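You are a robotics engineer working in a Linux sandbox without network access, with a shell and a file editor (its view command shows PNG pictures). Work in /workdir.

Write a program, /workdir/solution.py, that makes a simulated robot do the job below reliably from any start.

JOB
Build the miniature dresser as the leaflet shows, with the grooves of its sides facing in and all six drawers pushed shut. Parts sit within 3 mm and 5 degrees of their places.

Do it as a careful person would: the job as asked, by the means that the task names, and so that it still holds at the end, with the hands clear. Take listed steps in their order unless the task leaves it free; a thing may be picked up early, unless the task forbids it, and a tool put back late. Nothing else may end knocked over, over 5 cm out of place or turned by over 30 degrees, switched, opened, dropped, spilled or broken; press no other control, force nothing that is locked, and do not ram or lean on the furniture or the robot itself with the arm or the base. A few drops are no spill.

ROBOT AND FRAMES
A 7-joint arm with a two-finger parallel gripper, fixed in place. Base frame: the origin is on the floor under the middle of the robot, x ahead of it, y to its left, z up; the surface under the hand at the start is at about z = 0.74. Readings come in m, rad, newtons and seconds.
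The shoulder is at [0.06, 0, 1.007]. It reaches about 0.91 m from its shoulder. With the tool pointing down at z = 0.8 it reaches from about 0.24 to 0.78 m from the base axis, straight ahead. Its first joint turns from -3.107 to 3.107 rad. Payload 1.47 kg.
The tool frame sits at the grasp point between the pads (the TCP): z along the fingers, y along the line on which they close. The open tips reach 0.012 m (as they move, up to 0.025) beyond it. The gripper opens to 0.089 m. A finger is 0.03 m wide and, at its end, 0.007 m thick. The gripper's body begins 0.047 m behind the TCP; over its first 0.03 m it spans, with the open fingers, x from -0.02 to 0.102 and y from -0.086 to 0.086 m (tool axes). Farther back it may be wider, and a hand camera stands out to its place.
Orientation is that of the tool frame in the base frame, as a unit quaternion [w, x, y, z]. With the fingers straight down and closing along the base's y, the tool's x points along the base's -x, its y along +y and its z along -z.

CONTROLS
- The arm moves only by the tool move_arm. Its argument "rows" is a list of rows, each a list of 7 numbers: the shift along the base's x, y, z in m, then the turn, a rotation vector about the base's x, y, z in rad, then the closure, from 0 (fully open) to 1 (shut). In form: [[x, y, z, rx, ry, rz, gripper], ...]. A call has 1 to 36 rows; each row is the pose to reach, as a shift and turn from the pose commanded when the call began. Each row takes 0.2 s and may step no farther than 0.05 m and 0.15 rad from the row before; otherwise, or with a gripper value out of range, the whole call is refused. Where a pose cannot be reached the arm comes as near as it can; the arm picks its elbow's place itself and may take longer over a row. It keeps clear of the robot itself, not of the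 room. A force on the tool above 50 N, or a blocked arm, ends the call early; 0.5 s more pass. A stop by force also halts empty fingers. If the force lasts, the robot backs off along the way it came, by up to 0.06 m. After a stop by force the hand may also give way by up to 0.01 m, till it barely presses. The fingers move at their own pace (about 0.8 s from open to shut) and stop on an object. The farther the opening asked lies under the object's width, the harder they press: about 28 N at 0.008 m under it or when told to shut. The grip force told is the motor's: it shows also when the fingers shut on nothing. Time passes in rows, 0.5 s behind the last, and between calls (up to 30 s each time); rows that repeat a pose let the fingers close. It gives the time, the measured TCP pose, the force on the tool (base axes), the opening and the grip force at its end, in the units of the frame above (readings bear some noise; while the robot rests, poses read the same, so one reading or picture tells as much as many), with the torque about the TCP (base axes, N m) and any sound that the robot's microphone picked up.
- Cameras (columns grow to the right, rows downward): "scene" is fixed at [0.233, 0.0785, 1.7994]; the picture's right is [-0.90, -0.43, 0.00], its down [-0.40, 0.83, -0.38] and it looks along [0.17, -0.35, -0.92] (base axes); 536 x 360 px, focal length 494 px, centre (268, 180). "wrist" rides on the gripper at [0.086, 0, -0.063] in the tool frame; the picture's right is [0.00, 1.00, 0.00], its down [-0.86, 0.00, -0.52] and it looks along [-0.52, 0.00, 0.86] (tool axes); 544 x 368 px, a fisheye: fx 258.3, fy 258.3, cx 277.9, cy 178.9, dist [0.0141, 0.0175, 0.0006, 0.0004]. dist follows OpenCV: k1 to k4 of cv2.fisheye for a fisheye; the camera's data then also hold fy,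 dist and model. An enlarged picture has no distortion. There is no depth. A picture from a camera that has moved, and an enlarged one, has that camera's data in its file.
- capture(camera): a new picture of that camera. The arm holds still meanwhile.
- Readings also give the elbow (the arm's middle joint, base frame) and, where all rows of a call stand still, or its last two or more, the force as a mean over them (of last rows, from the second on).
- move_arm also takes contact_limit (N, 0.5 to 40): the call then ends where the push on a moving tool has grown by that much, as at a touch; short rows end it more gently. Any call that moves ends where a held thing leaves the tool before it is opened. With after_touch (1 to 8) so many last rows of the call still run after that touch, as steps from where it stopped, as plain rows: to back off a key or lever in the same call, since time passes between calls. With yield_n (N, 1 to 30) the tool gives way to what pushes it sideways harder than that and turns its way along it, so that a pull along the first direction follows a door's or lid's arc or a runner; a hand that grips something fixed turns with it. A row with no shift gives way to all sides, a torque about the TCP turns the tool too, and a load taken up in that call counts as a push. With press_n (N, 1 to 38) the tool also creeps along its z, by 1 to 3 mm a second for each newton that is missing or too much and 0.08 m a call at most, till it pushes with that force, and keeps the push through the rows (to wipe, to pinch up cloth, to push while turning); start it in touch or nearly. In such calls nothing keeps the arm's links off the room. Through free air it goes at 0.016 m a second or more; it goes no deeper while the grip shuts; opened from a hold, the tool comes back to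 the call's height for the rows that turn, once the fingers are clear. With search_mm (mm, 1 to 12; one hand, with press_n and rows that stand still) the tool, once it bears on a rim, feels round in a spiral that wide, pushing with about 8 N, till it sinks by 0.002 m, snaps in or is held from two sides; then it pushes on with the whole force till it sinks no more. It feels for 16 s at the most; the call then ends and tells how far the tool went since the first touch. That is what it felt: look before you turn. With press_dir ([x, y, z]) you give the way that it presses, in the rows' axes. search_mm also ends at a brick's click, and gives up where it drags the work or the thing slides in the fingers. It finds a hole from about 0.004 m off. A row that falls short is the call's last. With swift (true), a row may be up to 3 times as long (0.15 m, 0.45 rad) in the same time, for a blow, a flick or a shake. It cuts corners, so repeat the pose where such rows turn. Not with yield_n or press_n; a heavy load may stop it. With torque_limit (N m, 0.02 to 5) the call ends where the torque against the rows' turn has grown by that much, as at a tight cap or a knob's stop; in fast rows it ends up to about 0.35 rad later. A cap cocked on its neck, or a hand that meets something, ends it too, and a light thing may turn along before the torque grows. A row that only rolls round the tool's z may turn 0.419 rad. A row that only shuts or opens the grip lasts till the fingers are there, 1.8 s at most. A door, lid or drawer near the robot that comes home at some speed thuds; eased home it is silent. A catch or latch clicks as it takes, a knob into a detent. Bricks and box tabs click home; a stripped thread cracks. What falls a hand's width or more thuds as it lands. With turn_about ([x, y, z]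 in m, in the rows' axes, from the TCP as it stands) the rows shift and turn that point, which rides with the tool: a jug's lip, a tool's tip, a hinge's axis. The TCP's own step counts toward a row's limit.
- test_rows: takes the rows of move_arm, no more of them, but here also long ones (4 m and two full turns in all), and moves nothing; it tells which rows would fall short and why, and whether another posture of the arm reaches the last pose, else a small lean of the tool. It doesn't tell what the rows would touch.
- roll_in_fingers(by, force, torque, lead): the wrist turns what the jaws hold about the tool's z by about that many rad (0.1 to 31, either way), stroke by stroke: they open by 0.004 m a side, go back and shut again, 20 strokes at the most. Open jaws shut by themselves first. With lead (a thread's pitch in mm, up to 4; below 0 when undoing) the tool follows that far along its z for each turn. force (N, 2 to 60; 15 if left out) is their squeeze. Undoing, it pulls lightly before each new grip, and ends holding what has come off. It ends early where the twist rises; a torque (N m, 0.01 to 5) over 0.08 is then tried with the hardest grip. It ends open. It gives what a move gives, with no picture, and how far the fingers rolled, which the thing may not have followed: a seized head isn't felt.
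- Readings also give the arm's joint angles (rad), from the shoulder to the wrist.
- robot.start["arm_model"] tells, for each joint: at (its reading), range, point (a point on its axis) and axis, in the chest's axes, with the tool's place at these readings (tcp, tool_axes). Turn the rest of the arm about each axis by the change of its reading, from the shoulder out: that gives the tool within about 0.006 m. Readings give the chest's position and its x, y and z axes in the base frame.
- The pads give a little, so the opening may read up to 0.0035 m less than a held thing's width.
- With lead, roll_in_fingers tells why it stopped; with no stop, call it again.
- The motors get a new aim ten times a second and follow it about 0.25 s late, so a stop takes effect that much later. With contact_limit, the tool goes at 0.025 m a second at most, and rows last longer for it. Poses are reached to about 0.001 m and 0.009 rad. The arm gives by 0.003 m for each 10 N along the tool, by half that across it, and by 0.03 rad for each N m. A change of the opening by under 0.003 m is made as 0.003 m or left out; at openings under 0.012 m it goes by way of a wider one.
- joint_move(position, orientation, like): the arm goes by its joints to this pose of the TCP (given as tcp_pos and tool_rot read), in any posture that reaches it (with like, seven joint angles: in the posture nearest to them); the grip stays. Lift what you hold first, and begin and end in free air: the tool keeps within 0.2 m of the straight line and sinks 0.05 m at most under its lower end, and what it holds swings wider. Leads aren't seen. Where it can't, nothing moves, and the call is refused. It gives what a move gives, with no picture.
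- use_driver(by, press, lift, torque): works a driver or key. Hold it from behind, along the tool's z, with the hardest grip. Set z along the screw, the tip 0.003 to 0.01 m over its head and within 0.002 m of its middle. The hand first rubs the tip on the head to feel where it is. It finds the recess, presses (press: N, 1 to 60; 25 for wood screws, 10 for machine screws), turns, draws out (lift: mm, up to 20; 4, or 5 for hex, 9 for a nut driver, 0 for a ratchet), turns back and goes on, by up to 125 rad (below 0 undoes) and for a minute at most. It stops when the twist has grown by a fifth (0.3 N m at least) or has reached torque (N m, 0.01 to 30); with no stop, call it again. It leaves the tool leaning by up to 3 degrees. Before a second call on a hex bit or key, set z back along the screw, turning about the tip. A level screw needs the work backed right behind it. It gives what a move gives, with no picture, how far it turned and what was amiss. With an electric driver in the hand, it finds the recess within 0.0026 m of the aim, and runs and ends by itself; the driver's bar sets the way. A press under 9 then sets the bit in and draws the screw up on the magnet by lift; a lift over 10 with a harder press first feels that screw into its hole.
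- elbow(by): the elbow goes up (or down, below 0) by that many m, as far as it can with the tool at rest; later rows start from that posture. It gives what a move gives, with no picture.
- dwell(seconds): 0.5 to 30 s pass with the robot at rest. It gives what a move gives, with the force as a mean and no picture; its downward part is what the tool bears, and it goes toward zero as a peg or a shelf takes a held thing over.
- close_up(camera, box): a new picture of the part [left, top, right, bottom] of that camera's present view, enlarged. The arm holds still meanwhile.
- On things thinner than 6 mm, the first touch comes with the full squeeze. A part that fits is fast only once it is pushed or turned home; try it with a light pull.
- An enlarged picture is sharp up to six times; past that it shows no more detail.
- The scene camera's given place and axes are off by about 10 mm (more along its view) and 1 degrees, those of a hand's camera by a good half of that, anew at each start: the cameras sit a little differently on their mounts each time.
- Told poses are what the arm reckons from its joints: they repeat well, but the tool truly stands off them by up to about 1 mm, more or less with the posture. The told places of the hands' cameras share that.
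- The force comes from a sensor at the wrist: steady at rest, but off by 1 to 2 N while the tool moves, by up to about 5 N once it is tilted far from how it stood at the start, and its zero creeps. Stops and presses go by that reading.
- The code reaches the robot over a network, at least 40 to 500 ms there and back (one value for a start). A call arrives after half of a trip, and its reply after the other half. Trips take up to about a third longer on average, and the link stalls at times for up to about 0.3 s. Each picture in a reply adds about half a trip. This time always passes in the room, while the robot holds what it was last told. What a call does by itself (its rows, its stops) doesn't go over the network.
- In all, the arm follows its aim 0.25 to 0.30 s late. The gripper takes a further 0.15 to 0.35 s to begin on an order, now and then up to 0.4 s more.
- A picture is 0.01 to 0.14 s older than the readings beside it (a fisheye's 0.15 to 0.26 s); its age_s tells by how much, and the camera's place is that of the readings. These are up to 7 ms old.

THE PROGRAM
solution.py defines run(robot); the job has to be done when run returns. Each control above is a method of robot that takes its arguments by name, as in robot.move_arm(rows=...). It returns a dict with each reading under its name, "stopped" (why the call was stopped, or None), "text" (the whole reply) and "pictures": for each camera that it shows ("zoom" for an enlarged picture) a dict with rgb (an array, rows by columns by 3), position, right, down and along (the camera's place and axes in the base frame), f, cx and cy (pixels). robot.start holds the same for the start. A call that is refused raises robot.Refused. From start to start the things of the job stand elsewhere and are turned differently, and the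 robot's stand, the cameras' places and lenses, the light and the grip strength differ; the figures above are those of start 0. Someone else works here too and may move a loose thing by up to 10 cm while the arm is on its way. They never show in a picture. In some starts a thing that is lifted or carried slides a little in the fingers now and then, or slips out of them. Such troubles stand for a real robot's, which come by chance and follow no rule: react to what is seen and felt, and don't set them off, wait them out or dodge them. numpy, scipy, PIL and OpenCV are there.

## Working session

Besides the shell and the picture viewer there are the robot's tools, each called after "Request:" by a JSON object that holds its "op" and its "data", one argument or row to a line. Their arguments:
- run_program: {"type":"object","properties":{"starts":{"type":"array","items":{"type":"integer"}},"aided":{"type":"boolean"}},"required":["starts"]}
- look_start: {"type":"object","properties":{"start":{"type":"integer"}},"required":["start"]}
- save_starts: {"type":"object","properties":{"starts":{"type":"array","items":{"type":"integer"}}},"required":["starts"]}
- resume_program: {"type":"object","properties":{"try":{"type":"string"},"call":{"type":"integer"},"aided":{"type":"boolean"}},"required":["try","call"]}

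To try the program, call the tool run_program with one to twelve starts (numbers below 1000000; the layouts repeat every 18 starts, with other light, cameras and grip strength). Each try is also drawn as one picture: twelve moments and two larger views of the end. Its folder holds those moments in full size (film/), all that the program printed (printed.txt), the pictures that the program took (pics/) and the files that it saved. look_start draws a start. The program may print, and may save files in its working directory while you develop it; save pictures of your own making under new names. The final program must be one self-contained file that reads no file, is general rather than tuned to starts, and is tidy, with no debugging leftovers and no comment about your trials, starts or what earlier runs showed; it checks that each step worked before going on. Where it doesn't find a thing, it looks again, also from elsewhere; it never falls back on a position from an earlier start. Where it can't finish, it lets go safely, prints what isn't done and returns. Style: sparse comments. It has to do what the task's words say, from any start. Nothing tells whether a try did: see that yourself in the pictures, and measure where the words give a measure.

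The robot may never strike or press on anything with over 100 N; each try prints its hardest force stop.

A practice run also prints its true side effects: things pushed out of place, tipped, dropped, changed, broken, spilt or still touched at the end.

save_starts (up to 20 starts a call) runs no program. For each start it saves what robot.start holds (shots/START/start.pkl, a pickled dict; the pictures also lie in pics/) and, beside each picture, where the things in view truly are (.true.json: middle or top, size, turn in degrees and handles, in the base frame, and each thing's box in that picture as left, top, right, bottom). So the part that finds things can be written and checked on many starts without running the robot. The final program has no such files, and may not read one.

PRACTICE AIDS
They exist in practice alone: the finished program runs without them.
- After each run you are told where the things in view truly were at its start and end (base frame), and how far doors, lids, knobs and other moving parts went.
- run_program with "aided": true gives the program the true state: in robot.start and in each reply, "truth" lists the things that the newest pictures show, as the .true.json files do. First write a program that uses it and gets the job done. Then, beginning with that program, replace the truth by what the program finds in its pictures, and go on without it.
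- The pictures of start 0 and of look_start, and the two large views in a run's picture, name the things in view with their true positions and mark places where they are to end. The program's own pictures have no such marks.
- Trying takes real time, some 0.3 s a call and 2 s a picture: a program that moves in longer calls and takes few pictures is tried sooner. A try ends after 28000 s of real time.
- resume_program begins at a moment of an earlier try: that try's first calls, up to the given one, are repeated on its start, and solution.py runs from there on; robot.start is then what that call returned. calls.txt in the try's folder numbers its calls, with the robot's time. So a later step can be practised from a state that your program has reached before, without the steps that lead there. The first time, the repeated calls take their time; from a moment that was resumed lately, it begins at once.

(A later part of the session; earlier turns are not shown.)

```bash
cd /workdir && cat src/10_geom.py src/20_parts.py src/25_kinds.py
```

```text
"""Builds the miniature dresser: finds each part in pictures, fits it by sight and touch, and checks it."""
import collections
import contextlib
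import copy
import itertools

import cv2
import numpy as np
from scipy.optimize import least_squares
from scipy.spatial import ConvexHull, cKDTree
from scipy.spatial.transform import Rotation
from scipy.stats import theilslopes

MM = 0.001
DEG = np.pi / 180
inv = np.linalg.inv
norm = np.linalg.norm


# ---------------------------------------------------------------- frames

def frame(rot=None, pos=(0, 0, 0)):
    m = np.eye(4)
    if rot is not None:
        m[:3, :3] = rot
    m[:3, 3] = pos
    return m


def shift(x=0.0, y=0.0, z=0.0):
    """A translation given in mm."""
    return frame(pos=(x * MM, y * MM, z * MM))


def turn(axis, degrees):
    return frame(Rotation.from_euler(axis, degrees, degrees=True).as_matrix())


def twist(d):
    return frame(cv2.Rodrigues(np.array(d[3:6], float))[0], d[:3])


def rotvec(m):
    return Rotation.from_matrix(m[:3, :3]).as_rotvec()


def apply(m, points):
    return points @ m[:3, :3].T + m[:3, 3]


def gap(a, b):
    """Distance (mm) and angle (degrees) between two poses."""
    d = inv(a) @ b
    return norm(d[:3, 3]) / MM, norm(rotvec(d)) / DEG


def level(m):
    return frame(pos=m[:3, 3]) @ turn("z", np.arctan2(m[1, 0], m[0, 0]) / DEG)


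def spread(*values):
    """Three lengths in mm and three angles in degrees, as a vector in m and rad."""
    return np.array(values, float) * np.repeat([MM, DEG], 3)


# ---------------------------------------------------------------- solids

class Solid:
    """A convex solid through a row of polygons (mm)."""

    def __init__(self, rings):
        rings = np.array(rings, float) * MM
        self.points = rings.reshape(-1, 3)
        self.edges = np.array([(r[i - 1], r[i]) for r in rings for i in range(len(r))]
                              + [pair for a, b in zip(rings, rings[1:]) for pair in zip(a, b)])
        self.planes = np.unique(ConvexHull(self.points).equations.round(7), axis=0)

    def depth(self, points):
        """Negative inside; outside it is a lower bound of the distance."""
        return (points @ self.planes[:, :3].T + self.planes[:, 3]).max(axis=-1)

    def span(self, eye, points, grow):
        """Where each ray from the eye (0) to its point (1) enters and leaves the solid."""
        room = grow - self.planes[:, :3] @ eye - self.planes[:, 3]
        rate = (points - eye) @ self.planes[:, :3].T
        t = room / np.where(np.abs(rate) < 1e-12, 1e-12, rate)
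        return np.where(rate <= -1e-12, t, 0).max(axis=1), np.where(rate > -1e-12, t, 1).min(axis=1).clip(None, 1)


def pm(width, middle=0.0):
    return middle - width / 2, middle + width / 2


def loft(axis, *sections):
    """A solid through rectangles, each given by its place along the axis and its two other ranges."""
    return Solid([[np.insert(np.array([u[i], v[j]], float), axis, at) for i, j in ((0, 0), (1, 0), (1, 1), (0, 1))]
                  for at, u, v in sections])


def box(x, y, z):
    return loft(2, (z[0], x, y), (z[1], x, y))


def lathe(height, *sections):
    """A round solid along y, from pairs of place and radius."""
    angles = np.arange(18) * 20 * DEG
    return Solid([np.c_[r * np.cos(angles), y + 0 * angles, height + r * np.sin(angles)] for y, r in sections])


class Body:
    """Convex solids less holes."""

    def __init__(self, solids, holes=()):
        self.solids, self.holes = list(solids), list(holes)
        self.corners = np.vstack([s.points for s in self.solids])
        self.low, self.high = self.corners.min(axis=0), self.corners.max(axis=0)
        self.middle = (self.low + self.high) / 2
        self.radius = norm(self.corners - self.middle, axis=1).max()

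    def distance(self, points):
        """A lower bound of the points' least distance from the solids, in mm."""
        near = points[((points > self.low - 0.03) & (points < self.high + 0.03)).all(axis=1)]
        return min(30.0, *(s.depth(near).min() / MM for s in self.solids)) if len(near) else 30.0

    def contains(self, points):
        inside = np.any([s.depth(points) < 1e-7 for s in self.solids], axis=0)
        for hole in self.holes:
            inside &= hole.depth(points) > 1e-6
        return inside

    def hides(self, eye, points):
        """Which points this body hides from the eye (all in its own frame)."""
        hidden = np.zeros(len(points), bool)
        cuts = [h.span(eye, points, 0.05 * MM) for h in self.holes]
        for solid in self.solids:
            a, b = solid.span(eye, points, -0.05 * MM)
            inside = b - a
            for c, d in cuts:
                inside = inside - (np.minimum(b, d) - np.maximum(a, c)).clip(0)
            hidden |= inside > 1e-4
        return hidden


class Shape(Body):
    """A body with short edge pieces for matching against pictures, and surface points for clearance."""

    def __init__(self, solids, holes=()):
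        super().__init__(solids, holes)
        segments = np.vstack([s.edges for s in self.solids + self.holes])
        lengths = norm(segments[:, 1] - segments[:, 0], axis=1)
        counts = np.ceil(lengths / MM - 1e-6).astype(int)
        edge = np.repeat(np.arange(len(counts)), counts)
        rank = np.concatenate([np.arange(n) for n in counts])
        share = (rank + 0.5) / counts[edge]
        along = (segments[edge, 1] - segments[edge, 0]) / lengths[edge, None]
        points = segments[edge, 0] + along * (share * lengths[edge])[:, None]
        u = np.cross(along, [0.36, 0.48, 0.8])
        u /= norm(u, axis=1)[:, None]
        angles = np.arange(90) * 4 * DEG + 0.05
        around = u[:, None] * np.cos(angles)[:, None] + np.cross(along, u)[:, None] * np.sin(angles)[:, None]
        wood = self.contains(points[:, None] + 0.08 * MM * around)
        bend = np.abs(wood.mean(axis=1) - 0.5) * 360
        keep = (bend > 15) & (bend < 170)
        keep &= np.isin(np.arange(len(keep)), np.unique(points.round(6), axis=0, return_index=True)[1])
        self.points, self.along, self.around, self.wood = points[keep], along[keep], around[keep], wood[keep]
        self.rank, self.bend, self.length = (rank - counts[edge] // 2)[keep], bend[keep], lengths[edge][keep] / MM
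        self.group, self.stress = np.abs(self.along).argmax(axis=1), np.ones(3)
        grid = np.stack(np.meshgrid(*(np.linspace(a, b, 2 + int((b - a) / (6 * MM)))
                                      for a, b in zip(self.low, self.high))), axis=-1).reshape(-1, 3)
        self.skin = np.vstack([self.corners, self.points[self.rank % 4 == 0], grid[self.contains(grid)]])
        core = np.random.default_rng(0).uniform(self.low + 1.5 * MM, self.high - 1.5 * MM, (400, 3))
        self.core = core[self.contains(core)][:120]

    def stressed(self, *stress):
        """The same shape, with its edges along x, y and z counting by these factors."""
        other = copy.copy(self)
        other.stress = np.array(stress)
        return other


# ---------------------------------------------------------------- the kit and the hand (mm)
# The dresser's frame lies in the middle of the base's top: x to the right, y to the back, z up.

WORKTOP, BOARD, TABLE, ABOVE_ALL = 740.0, -20.0, -29.0, 105.0
STANDOFF = 60.0
HEIGHT, GROOVES, GROOVE = 90.2, (29.5, 61.2), 5.1
DOWN = frame([[0, -1, 0], [-1, 0, 0], [0, 0, -1]])
CAMERA = frame([[0, -0.856, -0.517], [1, 0, 0], [0, -0.517, 0.856]], (0.086, 0, -0.063))


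def panel(thick, faces):
    return Shape([box(pm(thick), pm(48), (0, HEIGHT)),
                  loft(2, (-12.8, pm(thick - 4), pm(28)), (-9.8, pm(thick), pm(32)), (0, pm(thick), pm(32))),
                  loft(2, (HEIGHT, pm(thick), pm(20)), (HEIGHT + 7, pm(thick), pm(20)),
                       (HEIGHT + 10, pm(thick - 4), pm(16)))],
                 [box(pm(3, s * (thick - 3) / 2), pm(48), pm(GROOVE, z)) for s in faces for z in GROOVES])


def rail():
    xs = np.linspace(-62, 62, 13)
    tops = 16.4 + 4.6 * np.cos(xs * np.pi / 62)
    return Shape([loft(0, (a, pm(5), (0, h)), (b, pm(5), (0, k))) for a, b, h, k in zip(xs, xs[1:], tops, tops[1:])]
                 + [loft(2, (-8, pm(11.4, x), pm(2.4)), (-6, pm(14, x), pm(5)), (0, pm(14, x), pm(5)))
                    for x in (-31, 31)])


MORTISES = ((-61, 8.5), (0, 10.5), (61, 8.5))
BASE = Shape([box(pm(148), pm(66), (BOARD, 0))],
             [box(pm(w, x), pm(32.5, -3), (-14, 0)) for x, w in MORTISES] + [box(pm(130.6), pm(4.5, 23.6), (-12, 0))])
SIDE, DIVIDER, RAIL = panel(8, [1]), panel(10, [-1, 1]), rail()
BACK = Shape([loft(2, (0, pm(128.3), pm(2.3)), (1.6, pm(130), pm(4)), (100.4, pm(130), pm(4)),
                   (102, pm(130), pm(2.3)))])
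TOP = Shape([box(pm(144), pm(58), (0, 9))],
            [box(pm(w, x), pm(20.5, -2), (0, 9)) for x, w in MORTISES]
            + [box(pm(14.5, x), pm(5.5, 19), (0, 9)) for x in (-31, 31)])
SHELF = Shape([loft(1, (-24, pm(55), pm(2.1)), (-22.2, pm(57.4), pm(4.5)), (22.2, pm(57.4), pm(4.5)),
                    (24, pm(55), pm(2.1)))])
DRAWER = Shape([loft(1, (-24, pm(51), (0, 26)), (21.75, pm(51), (0, 26)), (24, pm(48), (1.5, 24.5)))],
               [box(pm(45), (-19.1, 19.4), (3, 26))])
KNOB = [lathe(13, (-32.2, 3.6), (-29.6, 4.6), (-26.3, 2.1)), lathe(13, (-26.3, 2.1), (-24, 2.1))]
DECK = box(pm(846), (-222, 99), (TABLE, BOARD))


def leaflet(left, right, foot):
    """The room that the leaflet takes up as it leans back on its stand."""
    return loft(2, (TABLE, (left, right), (foot, foot + 210)), (275, (left, right), (foot + 165, foot + 210)))


def tip(opening):
    """How far the fingertips reach beyond the TCP at this opening."""
    return np.sqrt(55 ** 2 - (opening / 2 - 9) ** 2) - 30


class Hand(Body):
    """Fingers, gripper, camera and wrist at one opening, in the tool's frame."""

    made = {}

    def __init__(self, opening):
        end, solids = tip(opening), []
        for s in (-1, 1):
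            def out(a, b):
                return sorted((s * (opening / 2 + a), s * (opening / 2 + b)))
            solids += [box(pm(30), out(0, 7), (end - 20, end)), box(pm(30), out(0, 13), (end - 42, end - 20)),
                       box(pm(36), out(2, 19), (-50, end - 39)), box(pm(24), out(2, 34), (-62, end - 52))]
        self.shown = Body(solids + [box((-20, 29), pm(70), (-60, -47))])
        super().__init__(solids + [box(pm(40), pm(max(110, opening + 84)), (-77, -47)),
                                   box((20, 102), pm(44), (-90, -47)), box(pm(84), pm(120), (-150, -77)),
                                   box(pm(130), pm(130), (-320, -150))])

    @classmethod
    def at(cls, opening):
        key = round(opening)
        if key not in cls.made:
            cls.made[key] = cls(key)
        return cls.made[key]


class Grasp:
    """A hold on a part: the tool's pose in the part's frame, and the width between the pads."""

    def __init__(self, pose, width, cost=0.0):
        self.pose, self.width, self.cost = pose, width, cost


def pinch(pads, side, lean, width, cost):
    """A grasp from the middle of the pads, the camera's side (0 is the front) and the lean towards it."""
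    return Grasp(shift(*pads) @ turn("z", side) @ DOWN @ turn("y", -lean) @ shift(z=10 - tip(width)), width, cost)


def handles(shape):
    """Grasps all round a small part, for moving it to a better place."""
    size, found = (shape.high - shape.low) / MM, []
    for side, lean in itertools.product((0, 90, 180, 270), (0, 20, -20, 45, -45, 135, -135)):
        width, depth = size[:2] if side % 180 == 0 else size[1::-1]
        corner = [0, -np.sign(lean) * (depth / 2 - 9) * (abs(lean) > 20), np.sign(90 - abs(lean)) * (size[2] / 2 - 6)]
        if width < 70:
            found.append(pinch(shape.middle / MM + apply(turn("z", side), corner), side, lean, width, abs(lean) / 45))
    return found


class Kind:
    """A sort of part: its shape, wood and number, the turns that leave it the same, how it rests and is held."""

    def __init__(self, name, shape, wood, count=0, same="", rests=(), grasps=(), knob=None):
        self.name, self.shape, self.wood, self.count = name, shape, np.array(wood), count
        self.rests, self.grasps = rests, list(grasps)
        self.bulk = Shape(shape.solids + knob, shape.holes) if knob else shape
        self.front = Shape(knob) if knob else shape
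        self.same = [np.eye(4)] + [self.turned(axis, 180) for axis in same]
        width, depth, _ = shape.high - shape.low
        self.thin = depth < 6 * MM
        self.turns = [self.turned("z", yaw) @ self.turned("x", flip) for flip in (0, 180)
                      for yaw in range(0, 360, 90 if abs(width - depth) < 5 * MM else 180)]
        self.twins = [self]

    def turned(self, axis, degrees):
        centre = frame(pos=self.shape.middle)
        return centre @ turn(axis, degrees) @ inv(centre)


# Hues as log(R/G) and log(G/B) less the board's, each with its spread.
RED, DARK, PALE = ((0.42, 0.12), (0.12, 0.16)), ((0.08, -0.08), (0.07, 0.05)), ((0.07, 0.14), (0.1, 0.11))
UPRIGHT, BACK_DOWN, SIDE_DOWN = np.eye(4), turn("x", -90), turn("y", 90)
TUMBLED = [BACK_DOWN, SIDE_DOWN, turn("y", -90), turn("x", 180), turn("xy", (90, 20)), turn("xy", (90, -20))]
BY_EDGES = [pinch((0, 0, HEIGHT - below), side, lean, 48, abs(lean) / 25) for side in (90, 270)
            for lean, below in ((0, 22), (12, 22), (-12, 22), (25, 22), (-25, 22), (45, 12), (-45, 12))]

KINDS = {k.name: k for k in (
    Kind("base", BASE, DARK),
    Kind("side", SIDE, RED, 2, "", [(UPRIGHT, 0), (SIDE_DOWN, 0)], BY_EDGES),
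    Kind("divider", DIVIDER, RED, 1, "z", [(UPRIGHT, 0), (SIDE_DOWN, 0)], BY_EDGES),
    Kind("back", BACK, PALE, 1, "xyz", [(turn("x", 3), 0), (BACK_DOWN, 0)],
         [pinch((x, 0, 87), side, lean, 4, abs(lean) / 25 + (x * (180 - side) < 0) / 2)
          for x in (-31, 31) for side in (90, 270) for lean in (0, 12, -12, 22, -22)]),
    Kind("top", TOP, DARK, 1, "y", [(UPRIGHT, 9), (UPRIGHT, 0)],
         [pinch((0, 0, z), side, lean, 58, abs(lean) / 15)
          for side in (90, 270) for lean, z in ((0, 8), (0, 11), (10, 10), (-10, 10))]),
    Kind("shelf", SHELF, PALE, 4, "xyz", [(UPRIGHT, 9), (UPRIGHT, 0)],
         [pinch((0, -25, 5.3), 0, lean, 57.4, abs(lean - 10) / 10) for lean in (10, 6, 14, 0)]),
    Kind("drawer", DRAWER, PALE, 6, "", [(UPRIGHT, 0), (UPRIGHT, -9)] + [(rot, 0) for rot in TUMBLED],
         [pinch((0, -21, z), 0, lean, 51, abs(lean - 15) / 15)
          for lean, z in ((15, 18), (8, 17), (25, 19.5), (35, 20.5))], KNOB),
    Kind("rail", RAIL, RED, 1, "z", [(UPRIGHT, 0), (BACK_DOWN, 0), (BACK_DOWN, HEIGHT + 9 - BOARD)],
         [pinch((0, 0, 15), side, lean, 5, abs(lean) / 20) for side in (90, 270) for lean in (0, 12, -12)]))}
KINDS["side"].twins = KINDS["divider"].twins = [KINDS["side"], KINDS["divider"]]
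HANDLES = {KINDS[name]: handles(KINDS[name].shape) for name in ("top", "shelf", "drawer")}
HANDLES[KINDS["drawer"]] += [pinch(pads, side + about, lean, wall, 1 + abs(lean) / 45)
                             for pads, side, wall in (((-24, 0, 25), 0, 3), ((24, 0, 25), 0, 3), ((0, 21.7, 25), 90, 4.6))
                             for about in (0, 180) for lean in (0, 18, -18, 50, -50)]

# A fallen rail is taken by its edges (FLAT), laid on the top (LEDGE), tilted (SCOOPED) and taken again (SLANTED).
FLAT = [Grasp(inv(BACK_DOWN) @ pinch((0, 10.5, 9.4), side, 0, 21, 0).pose, 21) for side in (90, 270)]
LEDGE = shift(0, -19.5, HEIGHT + 11.5) @ turn("z", 180) @ BACK_DOWN
SCOOPED = shift(0, -31.5, HEIGHT + 11) @ turn("x", 73) @ shift(0, 8.5, -11.5)
SLANTED = [pinch((0, 0, 28.8), side, lean, 5, 0) for side in (90, 270) for lean in (40, -40)]

# Offsets for one try after another: along the camera's line of sight, where doubt is greatest, and across it.
NUDGES = ((0, 0), (0, 0), (1.2, 0), (-1.2, 0), (0, 0.8), (0, -0.8), (2.4, 0), (-2.4, 0))


class Slot:
    """Where a part belongs. It engages `stroke` mm before its seat and is let go at one of the `stops`."""

    def __init__(self, name, seat, stroke, stops=(0,), aside=0.0):
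        self.name, self.kind, self.seat = name, KINDS[name.split()[-1]], seat
        self.stroke, self.stops, self.slides = stroke, stops, stops[0] > 0
        self.out = np.array([0, -1, 0] if self.slides else [0, 0, 1])
        self.approach = shift(y=aside) @ self.at(stroke + 15)
        self.nudges = [shift(b, 0, a) if self.slides else shift(a, b) for a, b in NUDGES]

    def at(self, out):
        return shift(*(self.out * out)) @ self.seat


COLUMNS = (("left", -31), ("right", 31))
FLOORS = (0.0, *(z + 2.0 for z in GROOVES))
SLOTS = ([Slot("left side", shift(-61, -3), 12.8), Slot("right side", shift(61, -3) @ turn("z", 180), 12.8),
          Slot("divider", shift(0, -3), 12.8), Slot("back", shift(0, 23.6, -12), 12, aside=4),
          Slot("top", shift(0, -1, HEIGHT), 10)]
         + [Slot(f"{tier} {column} shelf", shift(x, -3, z), 48, (25, 29))
            for tier, z in zip(("lower", "upper"), GROOVES) for column, x in COLUMNS]
         + [Slot(f"{tier} {column} drawer", shift(x, -3, z + 0.4), 48, (26, 30))
            for tier, z in zip(("bottom", "middle", "upper"), FLOORS) for column, x in COLUMNS]
         + [Slot("rail", shift(0, 18, HEIGHT + 9), 8)])


class Part:
    def __init__(self, kind, pose):
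        self.kind, self.pose, self.slot, self.moves = kind, pose, None, 0

    @property
    def centre(self):
        return apply(self.pose, self.kind.shape.middle)

    @property
    def corners(self):
        return apply(self.pose, self.kind.bulk.corners)

    def shown_in(self, views, share=0.5):
        return [v for v in views if v.within(v.project(self.corners)).mean() > share]
```

```bash
cd /workdir && cat src/40_arm.py src/50_bench.py
```

```text
# ---------------------------------------------------------------- the arm

class Trouble(Exception):
    """A step didn't work out; the caller looks again and retries."""


class Chain:
    """The arm's kinematics, for choosing postures."""

    def __init__(self, start):
        model = start["arm_model"]
        chest = frame(np.transpose(start["chest axes"]), start["chest position"])
        self.at, (self.low, self.high) = np.array(model["at"]), np.transpose(model["range"])
        self.points, self.axes = apply(chest, np.array(model["point"])), np.array(model["axis"]) @ chest[:3, :3].T
        self.axes /= norm(self.axes, axis=1)[:, None]
        self.tool = chest @ frame(Rotation.from_matrix(np.transpose(model["tool_axes"])).as_matrix(), model["tcp"])
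        self.shoulder = self.points[0]

    def forward(self, joints):
        m, points, axes = np.eye(4), [], []
        for point, axis, angle in zip(self.points, self.axes, joints - self.at):
            points.append(apply(m, point))
            axes.append(m[:3, :3] @ axis)
            rot = cv2.Rodrigues(axis * angle)[0]
            m = m @ frame(rot, point - rot @ point)
        return m @ self.tool, np.array(points), np.array(axes)

    def solve(self, goal, seed):
        """Joints for the pose, with the elbow as upright as the limits allow; None if out of reach."""
        low, high = self.low + 0.1, self.high - 0.1
        # The arm bridges the small gap in its wrist's roll by itself, with a swing of the elbow.
        low[3], low[6], high[6] = 0.62, -3.19, 3.19
        q, lean = np.clip(seed, low, high), 0.004 * np.array([0, 0, 1, 0, 0.5, 0, 0])
        for _ in range(40):
            pose, points, axes = self.forward(q)
            miss = np.r_[goal[:3, 3] - pose[:3, 3], 0.3 * cv2.Rodrigues(goal[:3, :3] @ pose[:3, :3].T)[0][:, 0]]
            rates = np.vstack([np.cross(axes, pose[:3, 3] - points).T, 0.3 * axes.T, np.diag(lean)])
            wanted, free = np.r_[miss, -lean * q], np.ones(7, bool)
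            for _ in range(3):
                j = rates * free
                d = np.linalg.solve(j.T @ j + 1e-4 * np.eye(7), j.T @ wanted)
                stuck = free & ((q <= low) & (d < 0) | (q >= high) & (d > 0))
                if not stuck.any():
                    break
                free &= ~stuck
            q = np.clip(q + d * min(1.0, 0.5 / max(np.abs(d).max(), 1e-9)), low, high)
            if np.abs(d).max() < 3e-3:
                break
        return q if norm(miss) < 2 * MM and abs(q[2]) < 1.3 else None

    def postures(self, goal):
        wrist = goal[:3, 3] - 0.25 * goal[:3, 2] - self.shoulder
        if norm(wrist) > 0.75:
            return []
        seed = np.array([np.arctan2(wrist[1], wrist[0]), 0, 0, 1.6, 0, 1.5, 0])
        x = self.forward(seed)[0][:3, :3].T @ goal[:3, 0]
        roll = np.arctan2(x[1], x[0])
        rolls = [roll] if abs(roll) < 2.4 else [roll, roll - np.sign(roll) * 2 * np.pi]
        found = [self.solve(goal, np.r_[seed[:6], r]) for r in rolls]
        return sorted((q for q in found if q is not None), key=lambda q: abs(q[2]) + 0.5 * abs(q[6]))

    def line(self, first, last, shares):
        """The tool's poses on the direct way between two postures."""
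        return [self.forward(first + s * (last - first))[0] for s in shares]

    def sweep(self, first, last):
        """The poses between the ends of that way, a row apart at the most."""
        shares = np.linspace(0, 1, 21)
        poses = self.line(first, last, shares)
        rows = np.cumsum([0] + [max(np.divide(gap(a, b), (40, 7.6))) for a, b in zip(poses, poses[1:])])
        return self.line(first, last, np.interp(np.linspace(0, rows[-1], int(rows[-1]) + 2), rows, shares)[1:-1])


def apart(a, b):
    """How much two postures differ, leaving aside turns of two joints that cancel each other."""
    d = a - b
    return np.abs([d[0] + d[2], d[1], d[3], d[5], d[4] + d[6]]).max()


def between(a, b, share):
    rot = cv2.Rodrigues(rotvec(b @ inv(a)) * share)[0]
    return frame(rot @ a[:3, :3], a[:3, 3] + (b[:3, 3] - a[:3, 3]) * share)


class Arm:
    def __init__(self, robot):
        self.robot, self.chain = robot, Chain(robot.start)
        self.closure, self.mount, self.lens = 0.0, np.eye(4), View(robot.start["pictures"]["wrist"])
        self.read(robot.start)
        self.aim = self.pose

    def read(self, reply):
        w, x, y, z = reply["tool_rot"]
        self.pose = frame(Rotation.from_quat([x, y, z, w]).as_matrix(), reply["tcp_pos"])
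        self.opening = reply["gripper_width"] / MM
        self.joints, self.force = np.array(reply["joint angles"]), np.array(reply["wrist_force"])
        self.stopped = reply["stopped"]

    def move(self, *legs, touch=None):
        """Straight moves; a leg is (pose, mm for each row). True if the last pose was reached."""
        path, last = [], self.aim
        for goal, pace in legs:
            length, angle = gap(last, goal)
            count = max(1, int(np.ceil(max(length / pace, angle / min(8.4, max(1.0, 0.4 * pace))))))
            path += [between(last, goal, (k + 1) / count) for k in range(count)]
            last = goal
        options = {"contact_limit": float(touch)} if touch else {}
        while path:
            part = list(itertools.takewhile(lambda p: gap(self.aim, p)[1] < 150, path[:36]))
            path = path[len(part):]
            rows = [[*(p[:3, 3] - self.aim[:3, 3]), *rotvec(p @ inv(self.aim)), self.closure] for p in part]
            self.read(self.robot.move_arm(rows=np.array(rows).tolist(), **options))
            self.aim = part[-1]
            length, angle = gap(self.aim, self.pose)
            if self.stopped or length > 5 or angle > 2.5:
                self.aim = self.pose
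                return False
        return True

    def go(self, goal, pace=30):
        """A straight move through free air, made good once if it falls short."""
        if not self.move((goal, pace)) and (self.stopped or not self.move((goal, pace))):
            raise Trouble(f"the arm didn't get there ({self.stopped or 'out of reach'})")

    def grip(self, opening):
        self.closure = float(np.clip(1 - opening / 88.9, 0, 1))
        self.move((self.aim, 1))

    def repose(self, joints):
        """Takes up the posture nearest to these joints, with the tool's pose unchanged."""
        x, y, z, w = Rotation.from_matrix(self.aim[:3, :3]).as_quat().tolist()
        try:
            self.read(self.robot.joint_move(position=self.aim[:3, 3].tolist(), orientation=[w, x, y, z],
                                            like=joints.tolist()))
        except self.robot.Refused:
            return
        if self.stopped:
            self.aim = self.pose
            raise Trouble(f"the arm was stopped ({self.stopped})")

    def view(self, picture):
        view = View(picture, self.pose, self.opening)
        view.pose = view.mounted(self.mount)
        return view

    def settle(self):
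        self.read(self.robot.dwell(seconds=0.5))
        length, angle = gap(self.aim, self.pose)
        if length > 1.2 or angle > 0.7:
            self.aim = self.pose

    def zoom(self, middle, half):
        half = np.minimum(np.clip(half, 46, 170), np.minimum(middle, self.lens.size - middle))
        area = np.rint(np.r_[middle - half, middle + half]).astype(int).tolist()
        return self.view(self.robot.close_up(camera="wrist", box=area)["pictures"]["zoom"])

    def look(self):
        """A wide picture of what lies before the wrist camera."""
        self.settle()
        return self.zoom(self.lens.centre, 135)

    def look_at(self, points, margin=6):
        """An enlarged wrist picture of these points, with a margin in mm."""
        self.settle()
        seen = apply(inv(self.pose @ self.mount @ CAMERA), points)
        pixels = self.lens.pixels(seen).clip([4, 4], self.lens.size - [5, 24])
        return self.zoom((pixels.min(axis=0) + pixels.max(axis=0)) / 2,
                         np.ptp(pixels, axis=0).max() / 2 + self.lens.f * margin * MM / norm(seen, axis=1).min())


# ---------------------------------------------------------------- what stands where

class Bench:
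    """The known parts, with clearance checks, routes and measurements.

    `home` is the dresser's frame as it was first found, and stays with the board. The base is loose, so `site`
    follows it.
    """

    def __init__(self, robot):
        self.robot, self.arm = robot, Arm(robot)
        self.home, self.base, self.parts = np.eye(4), Part(KINDS["base"], np.eye(4)), []
        self.held, self.hold, self.holders = None, np.eye(4), []
        self.floor, self.board_hue, self.leaflet = TABLE, None, leaflet(-330, 330, 105)
        self.failed, self.setbacks, self.dice = [], 0, np.random.default_rng(0)

    @property
    def site(self):
        return self.base.pose

    @property
    def built(self):
        return [self.base] + [p for p in self.parts if p.slot]

    @property
    def loose(self):
        return [p for p in self.parts if not p.slot and p is not self.held]

    def cloud(self, *skip):
        """Points on everything that the hand may meet."""
        sheet = np.linspace(*self.leaflet.edges.swapaxes(0, 1), 40).reshape(-1, 3)
        return np.vstack([apply(self.home, sheet)] + [apply(p.pose, p.kind.bulk.skin) for p in [self.base] + self.parts
                                                      if p is not self.held and p not in skip])

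    def clearance(self, body, pose, cloud):
        corners = apply(inv(self.home) @ pose, body.corners)
        return min(body.distance(apply(inv(pose), cloud)), corners[:, 2].min() / MM - self.floor,
                   DECK.depth(corners).min() / MM, self.leaflet.depth(corners).min() / MM)

    def free(self, tool, cloud):
        """Clearance (mm) of the hand as it is now, and of what it holds, with the tool at this pose."""
        least = self.clearance(Hand.at(self.arm.opening), tool, cloud)
        return min(least, self.clearance(self.held.kind.bulk, tool @ self.hold, cloud)) if self.held else least

    # ------------------------------------------------------------ routes

    def perch(self, tool, joints, height, cloud):
        """A roomy pose at this height, over the given one or beside it, with a free way to it and its posture."""
        rise = max(0.0, self.home[2, 3] + height * MM - tool[2, 3])
        inward = np.r_[(self.arm.chain.shoulder - tool[:3, 3])[:2], 0]
        least, best, most = min(self.free(tool, cloud), 6) - 0.5, None, 0
        for pull in sorted({0, 30 * MM, 0.3 * rise, 0.6 * rise, rise, -0.4 * rise}, key=lambda p: (p < 0, p)):
            high = frame(pos=pull * inward / norm(inward) + [0, 0, rise]) @ tool
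            room = self.free(high, cloud)
            posture = self.arm.chain.solve(high, joints) if room > most else None
            if posture is not None and apart(posture, joints) < 1.2 and all(
                    self.free(between(tool, high, s), cloud) > least for s in np.linspace(0.2, 0.95, 9) ** 2):
                best, most = (high, posture), room + 3
            if most > 28:
                break
        return best

    def route(self, goal, joints, cloud):
        """The lowest roomy way between two perches, else the least tight: its share of the room wanted, its poses
        and its last posture."""
        arm, best = self.arm, (0, None, None)
        for height in (50, 80, 120, 160, 200, 230, 260, 300, 340, 380):
            first = self.perch(arm.aim, arm.joints, height, cloud)
            second = first and self.perch(goal, joints, height, cloud)
            if second:
                way = [first[0], *arm.chain.sweep(first[1], second[1]), second[0]]
                slack = min(self.free(pose, cloud) / (12 + 50 * s * (1 - s))
                            for pose, s in zip(way, np.linspace(0, 1, len(way))))
                best = max(best, (slack, way, second[1]), key=lambda r: r[0])
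                if slack > 1:
                    break
        return best

    def repose(self, joints, cloud):
        """Takes up the planned posture if the arm has strayed from it, high enough for the hand's swing."""
        arm, low = self.arm, self.arm.aim
        swing = arm.chain.line(arm.joints, joints, np.linspace(0, 1, 9))
        for rise in (0, 40, 80, 130) if np.abs(joints - arm.joints).max() > 0.3 else ():
            up = shift(z=rise)
            if min(self.free(up @ pose, cloud) for pose in swing) > 18 and arm.chain.solve(up @ low, joints) is not None:
                if rise:
                    arm.go(up @ low)
                arm.repose(joints)
                if rise:
                    arm.go(low)
                return

    def travel(self, goal, joints, least=0.45):
        """Rises as far as needed, swings over, and comes down to the goal."""
        arm, cloud = self.arm, self.cloud()
        if apart(joints, arm.joints) > 0.35 or any(
                self.free(between(arm.aim, goal, s), cloud) < 8 for s in np.linspace(0, 1, 8)):
            slack, way, posture = self.route(goal, joints, cloud)
            if slack < least:
                raise Trouble("there is no free way")
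            if not arm.move((way[0], 30), *((pose, 48 if slack > 1 else 14) for pose in way)):
                raise Trouble(f"the arm was stopped on its way ({arm.stopped or 'out of reach'})")
            self.repose(posture, cloud)
        if not np.allclose(arm.aim, goal):
            arm.go(goal)

    def vantage(self, point, distance, side, lean):
        """The tool's pose from which the camera looks at the point from this far."""
        rot = (self.home @ turn("z", side) @ DOWN @ turn("y", -lean))[:3, :3]
        return frame(rot, point - rot @ (CAMERA @ shift(z=distance))[:3, 3])

    def posture(self, goal):
        found = self.arm.chain.postures(goal)
        return min(found, key=lambda q: 4 * abs(q[2]) + np.abs(q - self.arm.joints).max()) if found else None

    def visit(self, goals):
        """Goes to the first of these poses that can be reached in free air."""
        cloud = self.cloud()
        for goal in goals:
            joints = self.posture(goal) if self.free(goal, cloud) > 15 else None
            if joints is not None and abs(joints[2]) < 0.5 and 0.8 < joints[3] < 2.8:
                try:
                    self.travel(goal, joints, 0.8)
                    return True
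                except Trouble:
                    pass
        return False

    def overlook(self, point, distance):
        """Brings the camera over a point, as upright as the reach allows and with little turning."""
        goals = [(tilt, self.vantage(point, distance, side, tilt - 31))
                 for tilt in (0, 10, 20, 30, 42) for side in range(0, 360, 30)]
        goals.sort(key=lambda g: 5 * g[0] + gap(self.arm.aim, g[1])[1])
        return self.visit(goal for _, goal in goals)

    # ------------------------------------------------------------ measurements

    def covers(self, view, part):
        """The bodies that may hide this part in the view."""
        camera, eye, found = inv(view.pose), view.pose[:3, 3], []
        ray = part.centre - eye
        for other in ([] if part.kind is self.base.kind else [self.base]) + self.parts:
            share = np.clip((other.centre - eye) @ ray / (ray @ ray), 0, 1)
            if other is not part and (norm(eye + share * ray - other.centre)
                                      < other.kind.bulk.radius + share * part.kind.bulk.radius):
                found.append((other.kind.bulk, camera @ other.pose))
        if view.tool is not None:
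            found.append((Hand.at(view.opening).shown, camera @ view.tool))
        return found

    def fit(self, parts, views, pivot, sigma, shape=None):
        """Fits these parts, as one rigid group, to the views; `motion` is how far they were off."""
        sigma = np.r_[spread(*sigma), [0.7 * MM] * 2 * len(views) * (len(views) > 1)]
        sights = [(view, shape or part.kind.bulk,
                   lambda d, k=6 + 2 * i, a=inv(view.pose) @ pivot, b=inv(pivot) @ part.pose:
                   frame(pos=np.r_[d[k:k + 2], 0, 0, 0][:3]) @ a @ twist(d) @ b,
                   self.covers(view, part)) for i, view in enumerate(views) for part in parts]
        fit = Fit(sights, sigma)
        fit.motion = pivot @ twist(fit.d) @ inv(pivot)
        return fit

    def measure(self, part, views, sigma, shape=None):
        """Fits one part, with its doubts given in the dresser's axes."""
        fit = self.fit([part], views, frame(self.site[:3, :3], part.centre), sigma, shape)
        fit.pose = fit.motion @ part.pose
        return fit

    def study(self, part, view, pivot, sigma):
        """Fits one part to a view from the hand.

        Of a thin part that is seen edge on, the long edges fix its plane, and the short ones its place within that.
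        """
        was, within = part.pose, np.array([True, False, True, False, True, False])
        if part.kind.thin and abs(was[:3, 1] @ pivot[:3, 1]) > 0.7:
            part.pose = self.fit([part], [view], pivot, np.where(within, 0.1, sigma)).motion @ was
            fit = self.fit([part], [view], pivot, np.where(within, sigma, 0.1), part.kind.shape.stressed(0.1, 3, 0.1))
        else:
            fit = self.fit([part], [view], pivot, sigma)
        fit.pose, part.pose = fit.motion @ part.pose, was
        return fit

    def calibrate(self):
        """Looks at the base from all round, to learn its pose and how the camera truly sits on the hand."""
        views, seen = [], []
        for side, lean in ((90, -28), (45, 12), (0, -25), (-45, 12), (-90, -28), (-135, -10), (135, -10), (180, -28)):
            if len(views) < 5 and self.visit([self.vantage(self.home[:3, 3], 240, side, lean)]):
                view = self.arm.look_at(self.base.corners, 20)
                fit = self.measure(self.base, [view], (7, 7, 5, 1, 1, 1.5))
                if fit.support > 0.55:
                    views.append(view)
                    seen.append(apply(inv(view.pose) @ fit.pose, BASE.corners))
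                    self.home = self.base.pose = level(between(self.home, fit.pose, 1 / len(views)))
        if len(views) < 3:
            raise Trouble("the base can't be seen well")
        home = self.home
        sigma = np.concatenate([spread(10, 10, 10, 0.1, 0.1, 3), spread(6, 6, 6, 0.7, 0.7, 0.7)]
                               + [spread(0.25, 0.25, 0.25, 0.04, 0.04, 0.04)] * len(views))
        sights = [(view, BASE, lambda d, v=view, k=12 + 6 * i:
                   inv(v.mounted(twist(d[6:12] + d[k:k + 6]))) @ home @ twist(d[:6]), self.covers(view, self.base))
                  for i, view in enumerate(views)]

        def misses(x):
            pixels = [v.pixels(apply(pose(x * sigma), BASE.corners)) - v.pixels(corners)
                      for (v, _, pose, _), corners in zip(sights, seen)]
            return np.r_[np.ravel(pixels), x]

        fit = Fit(sights, sigma, least_squares(misses, 0 * sigma).x * sigma, search=False)
        self.home = self.base.pose = home @ twist(fit.d[:6])
        self.arm.mount = twist(fit.d[6:12])

    def follow(self, place):
        """Slides the dresser, with all that is fitted to it, over the board to this pose."""
        moved = level(inv(self.site) @ place)
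        moved[2, 3] = 0
        motion = self.site @ moved @ inv(self.site)
        for part in self.built:
            part.pose = motion @ part.pose

    def match(self, view, slot):
        """Fits the dresser's carcass, as far as it stood before this slot's turn, to a view."""
        parts = [p for p in self.built if not p.slot or not (p.slot.slides or p.slot is slot)]
        pivot = self.site @ slot.at(slot.stroke / 2)
        fit = widen(lambda sigma: self.fit(parts, [view], pivot, sigma),
                    (1.5, 1.5, 0.5, 0.1, 0.1, 0.6), (0.62, 0.04, (6, 6, 0.5, 0.1, 0.1, 3)))
        fit.pose = fit.motion @ self.site
        return fit
```

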